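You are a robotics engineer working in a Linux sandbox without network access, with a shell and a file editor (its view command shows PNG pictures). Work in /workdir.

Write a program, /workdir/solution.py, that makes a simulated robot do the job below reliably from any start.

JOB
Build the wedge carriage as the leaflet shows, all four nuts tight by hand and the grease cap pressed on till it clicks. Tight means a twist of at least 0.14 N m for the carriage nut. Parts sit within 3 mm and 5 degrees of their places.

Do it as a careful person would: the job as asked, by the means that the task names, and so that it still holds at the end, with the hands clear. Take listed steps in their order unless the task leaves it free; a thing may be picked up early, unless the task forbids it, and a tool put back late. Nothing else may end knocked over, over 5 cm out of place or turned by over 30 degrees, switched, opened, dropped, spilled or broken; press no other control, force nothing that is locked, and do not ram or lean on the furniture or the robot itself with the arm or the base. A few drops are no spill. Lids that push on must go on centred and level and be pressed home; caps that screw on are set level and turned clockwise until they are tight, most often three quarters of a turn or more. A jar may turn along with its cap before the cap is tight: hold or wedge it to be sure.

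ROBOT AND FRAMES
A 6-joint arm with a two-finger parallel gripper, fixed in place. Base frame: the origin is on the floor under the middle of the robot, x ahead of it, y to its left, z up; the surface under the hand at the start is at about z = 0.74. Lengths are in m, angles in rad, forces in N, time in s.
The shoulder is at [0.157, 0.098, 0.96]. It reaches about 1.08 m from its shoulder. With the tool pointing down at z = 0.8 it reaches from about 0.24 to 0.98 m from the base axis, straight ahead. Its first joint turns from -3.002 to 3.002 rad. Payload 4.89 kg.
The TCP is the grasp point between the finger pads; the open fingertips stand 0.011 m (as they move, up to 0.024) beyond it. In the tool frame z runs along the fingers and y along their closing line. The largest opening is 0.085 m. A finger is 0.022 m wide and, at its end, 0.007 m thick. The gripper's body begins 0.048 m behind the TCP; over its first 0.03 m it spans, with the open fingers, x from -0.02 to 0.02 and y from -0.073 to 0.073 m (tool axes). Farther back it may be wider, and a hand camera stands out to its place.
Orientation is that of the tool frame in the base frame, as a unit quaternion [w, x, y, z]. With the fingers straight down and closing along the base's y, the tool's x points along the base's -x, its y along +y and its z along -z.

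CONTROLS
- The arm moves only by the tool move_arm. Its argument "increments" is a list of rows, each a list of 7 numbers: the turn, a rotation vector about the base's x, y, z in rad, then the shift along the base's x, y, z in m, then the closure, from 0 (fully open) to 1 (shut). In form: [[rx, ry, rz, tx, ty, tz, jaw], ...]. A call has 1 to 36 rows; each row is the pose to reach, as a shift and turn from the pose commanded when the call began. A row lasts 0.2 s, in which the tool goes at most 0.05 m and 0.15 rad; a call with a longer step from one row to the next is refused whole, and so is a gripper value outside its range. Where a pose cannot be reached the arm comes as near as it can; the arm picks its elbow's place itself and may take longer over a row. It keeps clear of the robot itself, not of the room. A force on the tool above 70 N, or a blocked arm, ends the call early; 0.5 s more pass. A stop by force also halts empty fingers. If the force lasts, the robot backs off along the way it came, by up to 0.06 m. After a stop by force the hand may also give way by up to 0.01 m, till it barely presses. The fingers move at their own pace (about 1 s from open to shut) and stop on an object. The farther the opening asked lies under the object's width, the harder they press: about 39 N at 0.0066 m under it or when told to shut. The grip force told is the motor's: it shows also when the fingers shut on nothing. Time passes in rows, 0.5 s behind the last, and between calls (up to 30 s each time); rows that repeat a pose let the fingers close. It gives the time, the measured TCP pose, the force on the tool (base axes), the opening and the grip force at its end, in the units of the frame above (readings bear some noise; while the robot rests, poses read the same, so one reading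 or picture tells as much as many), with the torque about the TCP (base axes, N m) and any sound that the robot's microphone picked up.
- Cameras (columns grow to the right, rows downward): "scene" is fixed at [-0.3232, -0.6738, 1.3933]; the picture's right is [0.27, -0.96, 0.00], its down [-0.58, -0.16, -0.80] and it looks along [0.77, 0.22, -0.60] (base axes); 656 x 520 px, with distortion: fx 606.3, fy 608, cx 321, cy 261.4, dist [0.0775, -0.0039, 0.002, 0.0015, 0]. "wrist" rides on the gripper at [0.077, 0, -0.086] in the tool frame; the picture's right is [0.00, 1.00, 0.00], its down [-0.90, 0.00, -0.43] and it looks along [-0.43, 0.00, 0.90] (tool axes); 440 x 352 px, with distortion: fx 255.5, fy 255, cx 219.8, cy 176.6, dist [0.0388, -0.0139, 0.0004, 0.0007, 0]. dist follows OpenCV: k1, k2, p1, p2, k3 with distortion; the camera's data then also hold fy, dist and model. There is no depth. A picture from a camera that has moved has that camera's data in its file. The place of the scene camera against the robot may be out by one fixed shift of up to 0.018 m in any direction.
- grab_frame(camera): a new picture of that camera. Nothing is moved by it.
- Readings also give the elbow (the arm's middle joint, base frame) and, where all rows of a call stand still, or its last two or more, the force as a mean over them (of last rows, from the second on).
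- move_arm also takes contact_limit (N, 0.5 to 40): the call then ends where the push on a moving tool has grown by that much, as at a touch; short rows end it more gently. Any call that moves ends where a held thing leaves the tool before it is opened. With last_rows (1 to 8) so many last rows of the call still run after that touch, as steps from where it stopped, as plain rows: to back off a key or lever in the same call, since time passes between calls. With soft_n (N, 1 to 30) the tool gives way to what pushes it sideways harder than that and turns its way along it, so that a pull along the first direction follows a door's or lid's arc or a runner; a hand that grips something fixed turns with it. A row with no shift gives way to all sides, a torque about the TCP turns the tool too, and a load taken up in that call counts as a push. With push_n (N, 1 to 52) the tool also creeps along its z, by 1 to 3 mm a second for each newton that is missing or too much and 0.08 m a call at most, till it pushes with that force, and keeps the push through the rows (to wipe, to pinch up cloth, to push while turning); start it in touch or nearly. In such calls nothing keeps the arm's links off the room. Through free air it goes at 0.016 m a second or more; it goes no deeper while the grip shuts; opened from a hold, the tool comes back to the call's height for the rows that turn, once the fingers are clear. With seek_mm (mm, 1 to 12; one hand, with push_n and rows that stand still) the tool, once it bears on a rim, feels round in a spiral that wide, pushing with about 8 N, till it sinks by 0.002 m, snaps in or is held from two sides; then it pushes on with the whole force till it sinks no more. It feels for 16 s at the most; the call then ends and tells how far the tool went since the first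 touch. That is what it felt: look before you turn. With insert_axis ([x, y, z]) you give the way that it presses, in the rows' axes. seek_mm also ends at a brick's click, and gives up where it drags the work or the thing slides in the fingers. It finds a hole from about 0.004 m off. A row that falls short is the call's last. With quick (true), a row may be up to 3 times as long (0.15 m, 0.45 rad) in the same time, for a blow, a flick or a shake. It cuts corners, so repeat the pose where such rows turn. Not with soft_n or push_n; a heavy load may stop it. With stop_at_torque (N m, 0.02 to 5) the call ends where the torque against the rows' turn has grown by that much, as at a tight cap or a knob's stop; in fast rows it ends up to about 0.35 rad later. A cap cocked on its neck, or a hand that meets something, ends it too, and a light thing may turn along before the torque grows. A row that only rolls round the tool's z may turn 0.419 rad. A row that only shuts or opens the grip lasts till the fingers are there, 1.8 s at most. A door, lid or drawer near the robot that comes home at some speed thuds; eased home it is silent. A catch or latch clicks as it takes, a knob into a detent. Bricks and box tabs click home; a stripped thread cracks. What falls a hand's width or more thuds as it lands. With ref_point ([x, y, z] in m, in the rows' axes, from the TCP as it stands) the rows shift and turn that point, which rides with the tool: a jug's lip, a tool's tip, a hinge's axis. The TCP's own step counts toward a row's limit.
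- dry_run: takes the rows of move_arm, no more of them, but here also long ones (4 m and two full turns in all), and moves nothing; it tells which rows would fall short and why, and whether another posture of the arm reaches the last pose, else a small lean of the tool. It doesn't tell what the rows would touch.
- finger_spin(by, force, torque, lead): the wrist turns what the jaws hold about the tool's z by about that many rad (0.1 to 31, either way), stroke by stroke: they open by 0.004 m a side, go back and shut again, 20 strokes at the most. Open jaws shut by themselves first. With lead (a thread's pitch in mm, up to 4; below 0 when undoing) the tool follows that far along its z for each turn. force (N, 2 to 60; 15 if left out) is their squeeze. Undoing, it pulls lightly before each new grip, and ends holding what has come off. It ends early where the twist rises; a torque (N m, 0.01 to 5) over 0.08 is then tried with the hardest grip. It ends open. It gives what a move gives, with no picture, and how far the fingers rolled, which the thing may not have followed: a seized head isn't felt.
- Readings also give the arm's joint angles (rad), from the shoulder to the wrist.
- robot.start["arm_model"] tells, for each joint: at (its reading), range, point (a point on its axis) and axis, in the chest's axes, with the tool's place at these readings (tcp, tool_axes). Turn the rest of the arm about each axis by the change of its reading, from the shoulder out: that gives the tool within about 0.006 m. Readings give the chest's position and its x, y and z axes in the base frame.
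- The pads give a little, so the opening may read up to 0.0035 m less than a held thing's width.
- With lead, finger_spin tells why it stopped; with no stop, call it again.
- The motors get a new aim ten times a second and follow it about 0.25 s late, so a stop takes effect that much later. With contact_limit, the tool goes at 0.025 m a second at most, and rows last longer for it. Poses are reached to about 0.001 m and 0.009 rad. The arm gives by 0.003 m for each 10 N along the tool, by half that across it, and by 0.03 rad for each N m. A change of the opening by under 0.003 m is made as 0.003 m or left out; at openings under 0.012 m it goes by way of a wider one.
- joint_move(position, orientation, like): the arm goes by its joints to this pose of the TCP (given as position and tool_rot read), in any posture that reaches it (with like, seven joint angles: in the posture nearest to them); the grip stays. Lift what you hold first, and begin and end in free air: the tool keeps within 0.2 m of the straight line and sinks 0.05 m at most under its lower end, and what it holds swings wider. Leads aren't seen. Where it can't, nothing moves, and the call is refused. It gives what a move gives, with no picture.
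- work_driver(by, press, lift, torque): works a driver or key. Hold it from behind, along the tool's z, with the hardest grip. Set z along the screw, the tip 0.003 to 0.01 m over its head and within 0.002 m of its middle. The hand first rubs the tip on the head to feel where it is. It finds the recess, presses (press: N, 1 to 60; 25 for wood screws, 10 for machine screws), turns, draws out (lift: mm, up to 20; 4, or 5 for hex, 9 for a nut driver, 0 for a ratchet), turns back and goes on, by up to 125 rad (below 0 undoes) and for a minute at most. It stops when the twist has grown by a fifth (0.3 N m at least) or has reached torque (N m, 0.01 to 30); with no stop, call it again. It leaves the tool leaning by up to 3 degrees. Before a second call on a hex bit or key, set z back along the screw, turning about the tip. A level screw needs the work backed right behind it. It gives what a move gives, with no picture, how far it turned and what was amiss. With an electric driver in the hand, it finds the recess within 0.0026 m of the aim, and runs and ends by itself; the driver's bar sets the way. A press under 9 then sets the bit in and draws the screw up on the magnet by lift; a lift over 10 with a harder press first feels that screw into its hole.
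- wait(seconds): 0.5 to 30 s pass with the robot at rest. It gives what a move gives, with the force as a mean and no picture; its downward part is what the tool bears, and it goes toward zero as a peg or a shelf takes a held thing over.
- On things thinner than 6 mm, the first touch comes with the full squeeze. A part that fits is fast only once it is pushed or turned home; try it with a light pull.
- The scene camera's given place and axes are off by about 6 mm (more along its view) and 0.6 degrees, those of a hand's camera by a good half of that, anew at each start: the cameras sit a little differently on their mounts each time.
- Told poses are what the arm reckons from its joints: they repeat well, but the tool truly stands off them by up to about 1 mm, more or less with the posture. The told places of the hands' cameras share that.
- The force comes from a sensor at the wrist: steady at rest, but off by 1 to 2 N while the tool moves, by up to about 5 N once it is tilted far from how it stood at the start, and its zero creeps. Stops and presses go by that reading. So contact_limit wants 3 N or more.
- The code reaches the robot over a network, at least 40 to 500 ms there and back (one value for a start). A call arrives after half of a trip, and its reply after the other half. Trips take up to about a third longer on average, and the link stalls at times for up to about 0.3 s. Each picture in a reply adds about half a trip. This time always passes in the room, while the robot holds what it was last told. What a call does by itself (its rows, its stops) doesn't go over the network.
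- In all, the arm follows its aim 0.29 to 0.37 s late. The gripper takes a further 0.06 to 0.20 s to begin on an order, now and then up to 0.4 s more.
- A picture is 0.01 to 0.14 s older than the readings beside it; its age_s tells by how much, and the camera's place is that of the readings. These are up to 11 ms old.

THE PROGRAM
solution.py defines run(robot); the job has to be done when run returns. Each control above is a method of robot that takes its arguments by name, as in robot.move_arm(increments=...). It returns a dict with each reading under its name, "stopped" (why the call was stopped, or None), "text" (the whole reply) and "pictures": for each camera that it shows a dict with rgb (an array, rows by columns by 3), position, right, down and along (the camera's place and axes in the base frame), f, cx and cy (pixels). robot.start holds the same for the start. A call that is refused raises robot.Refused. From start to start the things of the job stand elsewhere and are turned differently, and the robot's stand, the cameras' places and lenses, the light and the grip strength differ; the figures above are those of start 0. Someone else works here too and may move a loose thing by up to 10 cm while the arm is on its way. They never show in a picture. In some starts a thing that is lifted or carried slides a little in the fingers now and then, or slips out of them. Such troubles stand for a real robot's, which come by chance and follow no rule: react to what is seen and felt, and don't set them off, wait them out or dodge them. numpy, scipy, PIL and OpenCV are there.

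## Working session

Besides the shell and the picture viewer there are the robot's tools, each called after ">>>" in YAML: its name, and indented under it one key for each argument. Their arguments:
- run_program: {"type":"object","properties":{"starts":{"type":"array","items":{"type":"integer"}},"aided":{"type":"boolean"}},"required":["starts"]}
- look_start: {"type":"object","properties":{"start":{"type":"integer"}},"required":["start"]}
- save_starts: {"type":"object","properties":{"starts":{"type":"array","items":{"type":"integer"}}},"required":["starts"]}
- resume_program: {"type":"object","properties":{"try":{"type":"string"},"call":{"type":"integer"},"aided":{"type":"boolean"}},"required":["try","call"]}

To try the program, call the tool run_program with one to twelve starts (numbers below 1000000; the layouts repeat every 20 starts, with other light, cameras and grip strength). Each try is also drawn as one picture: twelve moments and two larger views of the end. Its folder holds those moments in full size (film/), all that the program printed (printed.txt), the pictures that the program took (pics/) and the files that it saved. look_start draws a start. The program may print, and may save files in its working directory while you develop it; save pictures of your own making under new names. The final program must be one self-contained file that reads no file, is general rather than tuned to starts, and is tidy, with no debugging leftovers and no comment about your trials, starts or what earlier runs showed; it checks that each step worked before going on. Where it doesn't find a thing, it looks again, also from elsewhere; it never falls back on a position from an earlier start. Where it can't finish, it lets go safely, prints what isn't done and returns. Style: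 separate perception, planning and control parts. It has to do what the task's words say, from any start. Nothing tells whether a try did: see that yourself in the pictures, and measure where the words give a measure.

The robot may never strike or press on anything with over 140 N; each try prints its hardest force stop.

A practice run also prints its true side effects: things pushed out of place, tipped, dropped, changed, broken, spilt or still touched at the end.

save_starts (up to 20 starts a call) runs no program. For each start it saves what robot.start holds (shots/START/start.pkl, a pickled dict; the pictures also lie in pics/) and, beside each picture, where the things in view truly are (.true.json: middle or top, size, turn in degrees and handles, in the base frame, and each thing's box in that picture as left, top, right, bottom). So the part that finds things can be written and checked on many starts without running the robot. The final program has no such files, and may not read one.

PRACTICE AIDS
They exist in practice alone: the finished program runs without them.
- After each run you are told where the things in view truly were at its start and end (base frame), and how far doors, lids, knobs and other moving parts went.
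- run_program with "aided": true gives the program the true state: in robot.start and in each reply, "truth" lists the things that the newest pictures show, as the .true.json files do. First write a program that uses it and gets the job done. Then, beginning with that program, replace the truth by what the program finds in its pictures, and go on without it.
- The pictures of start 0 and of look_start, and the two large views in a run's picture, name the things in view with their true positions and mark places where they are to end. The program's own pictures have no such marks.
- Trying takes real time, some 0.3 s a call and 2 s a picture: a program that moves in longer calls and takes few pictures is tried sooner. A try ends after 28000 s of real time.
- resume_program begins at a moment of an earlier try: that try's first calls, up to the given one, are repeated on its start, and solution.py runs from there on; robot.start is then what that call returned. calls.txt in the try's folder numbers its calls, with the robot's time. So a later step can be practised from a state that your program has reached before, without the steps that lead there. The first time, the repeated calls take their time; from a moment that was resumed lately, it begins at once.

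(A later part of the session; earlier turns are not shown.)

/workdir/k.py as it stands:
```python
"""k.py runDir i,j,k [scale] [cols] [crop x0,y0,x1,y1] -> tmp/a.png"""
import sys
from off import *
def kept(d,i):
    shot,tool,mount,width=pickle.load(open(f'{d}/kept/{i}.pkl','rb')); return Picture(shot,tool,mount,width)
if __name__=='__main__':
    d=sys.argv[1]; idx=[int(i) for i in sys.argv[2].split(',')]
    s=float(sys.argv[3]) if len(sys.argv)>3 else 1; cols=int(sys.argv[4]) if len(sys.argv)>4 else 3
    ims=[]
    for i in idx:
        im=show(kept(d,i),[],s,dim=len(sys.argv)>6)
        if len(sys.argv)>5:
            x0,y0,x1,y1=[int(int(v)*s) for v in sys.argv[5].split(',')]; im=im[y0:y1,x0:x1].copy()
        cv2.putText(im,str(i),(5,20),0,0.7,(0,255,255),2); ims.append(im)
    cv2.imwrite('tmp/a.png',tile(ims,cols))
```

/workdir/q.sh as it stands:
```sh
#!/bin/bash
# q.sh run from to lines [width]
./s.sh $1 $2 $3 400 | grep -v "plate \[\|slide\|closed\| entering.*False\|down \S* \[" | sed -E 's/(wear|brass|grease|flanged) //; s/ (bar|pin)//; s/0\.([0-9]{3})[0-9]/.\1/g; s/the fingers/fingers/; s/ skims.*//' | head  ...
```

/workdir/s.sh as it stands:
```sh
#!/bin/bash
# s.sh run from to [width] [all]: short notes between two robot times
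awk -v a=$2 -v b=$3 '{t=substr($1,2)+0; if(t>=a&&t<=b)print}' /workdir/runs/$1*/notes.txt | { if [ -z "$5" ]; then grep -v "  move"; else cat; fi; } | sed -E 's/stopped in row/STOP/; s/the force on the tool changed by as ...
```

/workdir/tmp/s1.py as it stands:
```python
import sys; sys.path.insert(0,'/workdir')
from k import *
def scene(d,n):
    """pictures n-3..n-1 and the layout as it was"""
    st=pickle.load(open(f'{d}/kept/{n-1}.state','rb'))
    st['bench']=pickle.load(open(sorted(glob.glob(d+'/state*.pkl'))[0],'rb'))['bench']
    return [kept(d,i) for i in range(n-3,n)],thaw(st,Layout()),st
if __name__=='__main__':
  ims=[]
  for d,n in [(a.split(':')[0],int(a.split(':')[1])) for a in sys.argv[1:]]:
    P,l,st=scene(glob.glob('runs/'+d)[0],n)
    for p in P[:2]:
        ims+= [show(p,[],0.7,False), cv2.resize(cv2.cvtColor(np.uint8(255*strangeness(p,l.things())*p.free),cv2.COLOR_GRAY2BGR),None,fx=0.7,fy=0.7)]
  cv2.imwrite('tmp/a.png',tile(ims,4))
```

View /workdir/tmp/a.png

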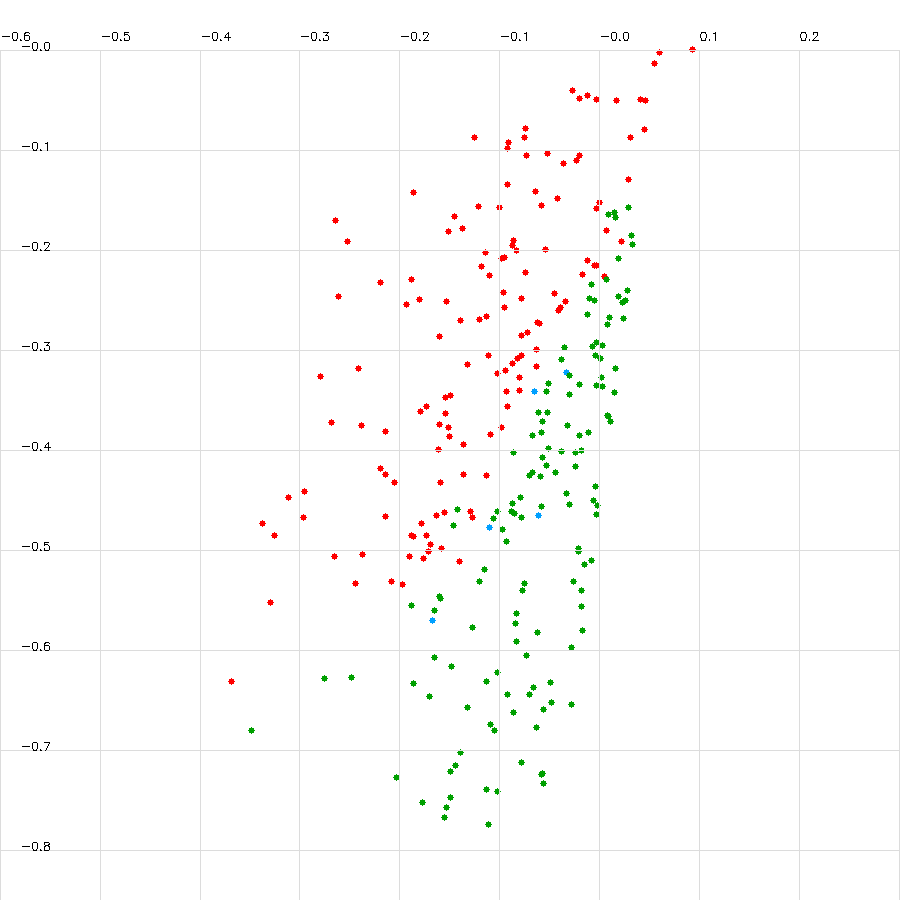

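```bash
cd /workdir; ./q.sh 026_start346 2397 4282 100 210 | grep -v "reached\|picked\|spin" | sed 's/ TRUE/ T/; s/rearrange nut//' | cut -c1-190 | head -44
```

```text
[2397s p259] touch True -0.3 [ 0.4 -0.6 1.9]
[2397s p259] SLOT 16 nut real 3673 cpu 220
[2412s p262] search nut 0.06 0.64@90(.132,-.610,.748) T 
[2412s p262]  regrasp w19 open24 lean15 roll-15 mid[-7. 0. 21.] -> lean55 roll0 tilt35 low-4.0 at[ 0.095 -0.575]
[2447s p262] set down [ 0.4 0.3 4.1 -2.9 0.8 2.4] [ 0.4 -1.3 0.2] 2.00@35(.094,-.560,.748)
[2466s p265] search nut 0.06 0.88@0(.094,-.562,.745) T 
[2488s p267] entering [0. 0.] True 8.6 inside 5.8000000000000025 [-0.1 -0.7 1.6]
[2656s p267] touch True -0.2 [-0.2 -1.3 1.8]
[2656s p267] SLOT 17 nut real 4375 cpu 229
[2728s p290] bush 0.70(0.298,-0.387,0.751) L0.17(0.129,-0.674,0.770)
[2728s p290] nut L0.61(0.347,-0.330,0.748)
[2728s p290] cap 0.95(0.131,-0.676,0.760) L0.45(0.288,-0.376,0.747) L0.33(0.610,-0.772,0.747)
[2749s p293] search nut 0.06 0.72@90(.348,-.332,.748) T 
[2749s p293]  regrasp w20 open34 lean10 roll0 mid[ 4. -0. 19.] -> lean45 roll0 tilt145 low-0.0 at[ 0.367 -0.309]
[2768s p293] SETBACK the nut isn't between fingers as it should be 
[2782s p296] search nut 0.06 0.55@90(.348,-.332,.748) T 
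[2799s p299] search nut 0.19 0.75@75(.348,-.332,.749) 0.50@88(.159,-.443,.751) 0.41@90(.324,-.543,.748) T 
[2815s p302] search nut 0.06 0.68@90(.348,-.333,.748) T 
[2815s p302]  regrasp w20 open34 lean0 roll0 mid[-4. 0. 19.] -> lean55 roll0 tilt35 low0.0 at[ 0.374 -0.31 ]
[2839s p302] SETBACK the nut isn't between fingers as it should be 
[2852s p305] search nut 0.06 0.69@90(.349,-.333,.748) T 
[2852s p305]  dragging None
[2852s p305]  regrasp w20 open34 lean30 roll0 mid[-4. 0. 19.] -> lean25 roll0 tilt145 low2.3 at[ 0.361 -0.308]
[2876s p305] SETBACK the nut isn't between fingers as it should be 
[2890s p308] search nut 0.06 0.69@90(.349,-.334,.748) T 
[2890s p308]  regrasp w20 open34 lean30 roll-0 mid[-4. -0. 19.] -> lean25 roll0 tilt35 low2.3 at[ 0.361 -0.308]
[2910s p308] SETBACK the nut isn't between fingers as it should be 
[2924s p311] search nut 0.06 0.70@90(.349,-.334,.748) T 
[2942s p314] search nut 0.19 0.77@90(.348,-.333,.748) 0.43@90(.323,-.546,.748) T 
[2959s p317] search nut 0.06 0.71@90(.349,-.334,.748) T 
[2959s p317]  regrasp w20 open34 lean50 roll0 mid[-7. 0. 19.] -> lean10 roll0 tilt150 low-0.0 at[ 0.361 -0.308]
[2980s p317] SETBACK the nut isn't between fingers as it should be 
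[2994s p320] search nut 0.06 0.48@90(.350,-.335,.748) T 
[3011s p323] search nut 0.19 0.63@77(.350,-.332,.750) T 
[3028s p326] search nut 0.06 0.48@90(.350,-.334,.748) T 
[3106s p349] bush 0.75(0.298,-0.387,0.751) L0.22(0.128,-0.675,0.770)
[3106s p349] nut L0.46(0.349,-0.334,0.748)
[3106s p349] cap 0.96(0.131,-0.676,0.760) 0.43(0.287,-0.377,0.746) 0.31(0.609,-0.775,0.746)
[3127s p352] search nut 0.06 0.70@90(.349,-.334,.748) T 
[3144s p355] search nut 0.19 0.72@77(.350,-.332,.749) 0.50@90(.323,-.545,.748) 0.46@83(.198,-.402,.749) T 
[3160s p358] search nut 0.06 0.74@90(.349,-.334,.748) T 
[3160s p358]  dragging None
[3160s p358]  regrasp w20 open34 lean60 roll-0 mid[-7. 0. 19.] -> lean5 roll0 tilt25 low-1.0 at[ 0.362 -0.31 ]
[3184s p358] SETBACK the nut isn't between fingers as it should be 
```

```bash
cd /workdir; ./q.sh 026_start335 2193 4985 100 210 | grep -v "reached\|picked" | sed 's/ TRUE/ T/; s/rearrange nut//' | cut -c1-190 | head -44
```

```text
[2193s p254] touch True 0.1 [1. 0.2 1.5]
[2193s p254] SLOT 15 nut real 2984 cpu 236
[2207s p257] search nut 0.06 0.91@0(.112,-.654,.745) T 
[2228s p259] entering [0. 0.] True 8.3 inside 5.8000000000000025 [ 0.9 -0.3 0.7]
[2232s p259] SPOIL nut left loose
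[2232s p259] SETBACK the nut has slipped out of fingers 
[2244s p262] search nut 0.19 0.65@0(.597,-.623,.803) 0.53@68(.484,-.558,.746) 0.47@90(.804,-.707,.748) T 
[2260s p265] search nut 0.06 0.90@0(.597,-.623,.803) 0.49@0(.597,-.623,.794) T 
[2284s p265] spin it has come off its thread and is still held -2.618 w .017 z .831 
[2297s p265] set down [ 0.3 0.3 2.5 -1.9 0.6 -3.6] [0. 0.8 4.6] 2.00@0(.728,-.473,.745)
[2313s p268] search nut 0.06 0.93@0(.728,-.473,.745) T 
[2331s p270] entering [0. 0.] True 8.2 inside 5.8000000000000025 [ 0.9 -0.2 1.2]
[2395s p270] spin None 18.5 w .027 z .821 
[2458s p270] spin None 15.708 w 0.026 z .818 
[2483s p270] spin the twist at the wrist rose to the torque asked for 2.199 w 0.026 z 0.818 
[2495s p270] touch True -0.2 [ 0.7 -0.4 1. ]
[2495s p270] SLOT 16 nut real 3752 cpu 248
[2508s p273] search nut 0.06 0.92@0(.313,-.506,.745) T 
[2508s p273]  dragging (array([ .313, -.506, .774]), array([.016, .006, 0. ]))
[2523s p273] dragged [17. 6. -1.] of [17. 6. 0.] [-1.4 -0.4 5.1]
[2536s p276] search nut 0.06 0.93@0(.328,-.501,.745) T 
[2555s p278] entering [0. 0.] True 8.2 inside 5.8000000000000025 [ 0.8 -0.6 0.9]
[2621s p278] spin None 18.326 w 0.026 z .820 
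[2683s p278] spin None 15.708 w 0.026 z .818 
[2708s p278] spin the twist at the wrist rose to the torque asked for 2.199 w .026 z .817 
[2708s p278] SPOIL nut called not tight
[2708s p278] SETBACK spoilt 
[2719s p281] search nut 0.19 0.73@52(.611,-.543,.767) 0.71@54(.578,-.567,.770) 0.68@43(.568,-.575,.764) 0.65@0(.543,-.393,.794) T 
[2735s p284] search nut 0.06 0.58@74(.592,-.556,.764) 0.45@83(.642,-.523,.768) 0.42@77(.579,-.566,.769) 0.41@81(.615,-.538,.772) T 
[2735s p284]  regrasp w17 open22 lean12 roll7 mid[-7. -0. 19.] -> lean25 roll0 tilt39 low3.4 at[ 0.703 -0.452]
[2755s p284] SETBACK the nut isn't between fingers as it should be 
[2769s p287] search nut 0.06 0.52@61(.578,-.569,.767) 0.49@74(.603,-.546,.771) 0.45@80(.639,-.524,.765) 0.43@69(.621,-.534,.765) T 
[2785s p290] search nut 0.19 0.50@74(.569,-.446,.768) T 
[2802s p293] search nut 0.06 T 
[2819s p296] search nut 0.06 0.89@0(.218,-.632,.759) T 
[2840s p298] entering [0. 0.] True 10.3 inside 5.8000000000000025 [ 0.5 -0.2 0.3]
[2904s p298] spin None 18.326 w .027 z .828 
[2966s p298] spin None 15.708 w 0.026 z .830 
[3028s p298] spin None 15.708 w 0.026 z .832 
[3095s p298] spin None 15.708 w 0.026 z .832 
[3162s p298] spin None 15.708 w 0.026 z .833 
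[3162s p298] SETBACK the nut didn't get tight 
[3176s p301] search nut 0.19 0.85@57(.630,-.521,.768) 0.80@55(.584,-.558,.766) 0.76@55(.595,-.551,.764) 0.69@56(.568,-.571,.765) T 
[3189s p304] search nut 0.06 0.49@82(.597,-.554,.769) 0.48@82(.582,-.568,.762) 0.45@76(.632,-.526,.770) 0.42@79(.611,-.541,.768) T 
```

```bash
cd /workdir; ./s.sh 026_start346 2749 3190 200 all | grep "closed\|reached" | cut -c1-120; python tmp/s1.py 026_start335:281 026_start335:284 026_start346:293 026_start337:337
```

```text
[2765s p293] reached [ 0.3 -0.1 -0. 3.2 -2.8 4. ] [-0.1 -0.6 1.8] skims False opening 0.033629909152447277
[2767s p293] closed 0.0127 of 0.019629909152447274
[2836s p302] reached [ 0.3 -0.7 0.2 1.9 0.7 -1.5] [ 0.2 -0.7 1.2] skims False opening 0.033629909152447277
[2837s p302] closed 0.0125 of 0.019629909152447274
[2872s p305] reached [ 0. 0.1 0.1 -0.9 -0.2 2.6] [1. 0.1 1.7] skims False opening 0.033629909152447277
[2874s p305] closed 0.0127 of 0.019629909152447274
[2907s p308] reached [ 0.3 -0.2 -0.2 0.4 3.3 0.1] [-1.1 -1.2 1.3] skims False opening 0.033629909152447277
[2908s p308] closed 0.0127 of 0.019629909152447274
[2977s p317] reached [ 0.1 -0.2 -0.4 -0.6 0.2 3.2] [2. 1. 1.8] skims False opening 0.033629909152447277
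[2978s p317] closed 0.0125 of 0.019629909152447274
[3181s p358] reached [-0.2 -0.3 0.1 -1. -0.9 -1. ] [-0.7 -1.9 0.7] skims False opening 0.033629909152447277
[3183s p358] closed 0.0133 of 0.019629909152447274
```

View /workdir/tmp/a.png

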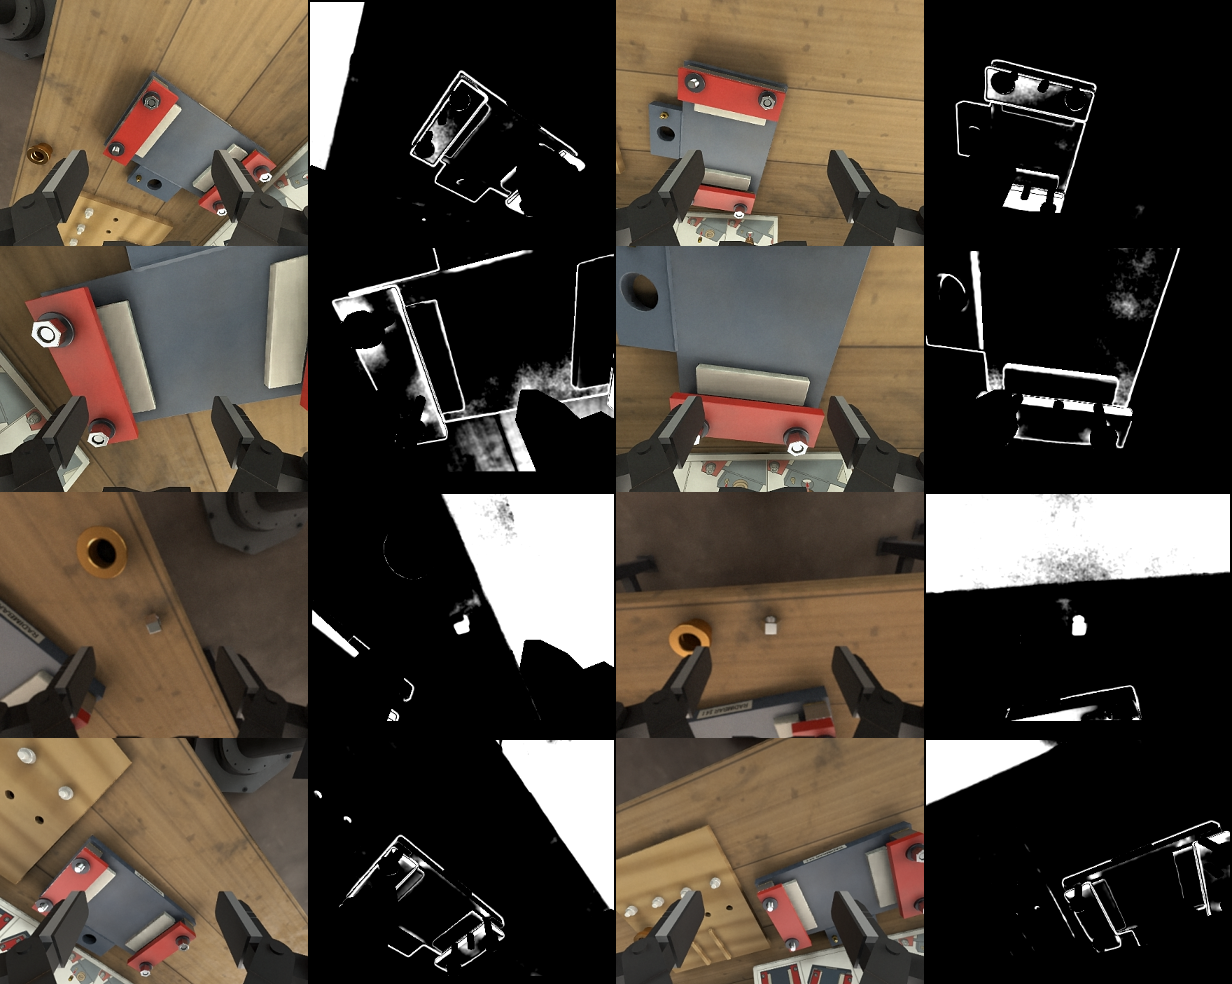

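```bash
cd /workdir && ls && wc -l src/* && cat build.sh
```

```text
__pycache__
build.sh
dev.py
exp.py
final.py
k.py
main.py
meas.py
mont.py
n.sh
off.py
pics
q.sh
res.py
resume.txt
runs
s.sh
shots
sm.py
solution.py
src
src_v1
src_v2
src_v3
start0
tmp
truth.pkl
x1.py
x2.py
x3.py
x4.py
x5.py
x6.py
   383 src/a_parts.py
   480 src/b_see.py
   331 src/c_find.py
   443 src/d_plan.py
   125 src/e_arm.py
   465 src/f_job.py
    97 src/z_dev.py
  2324 total
#!/bin/bash
cd /workdir; cat src/[a-z]_*.py > main.py
cat src/[a-y]_*.py | grep -v '#dev$' > final.py
if [ "$1" = dev ]; then cp main.py solution.py; fi
if [ "$1" = final ]; then cp final.py solution.py; fi
python -m pyflakes final.py 2>/dev/null; python -c "import main, final"
```

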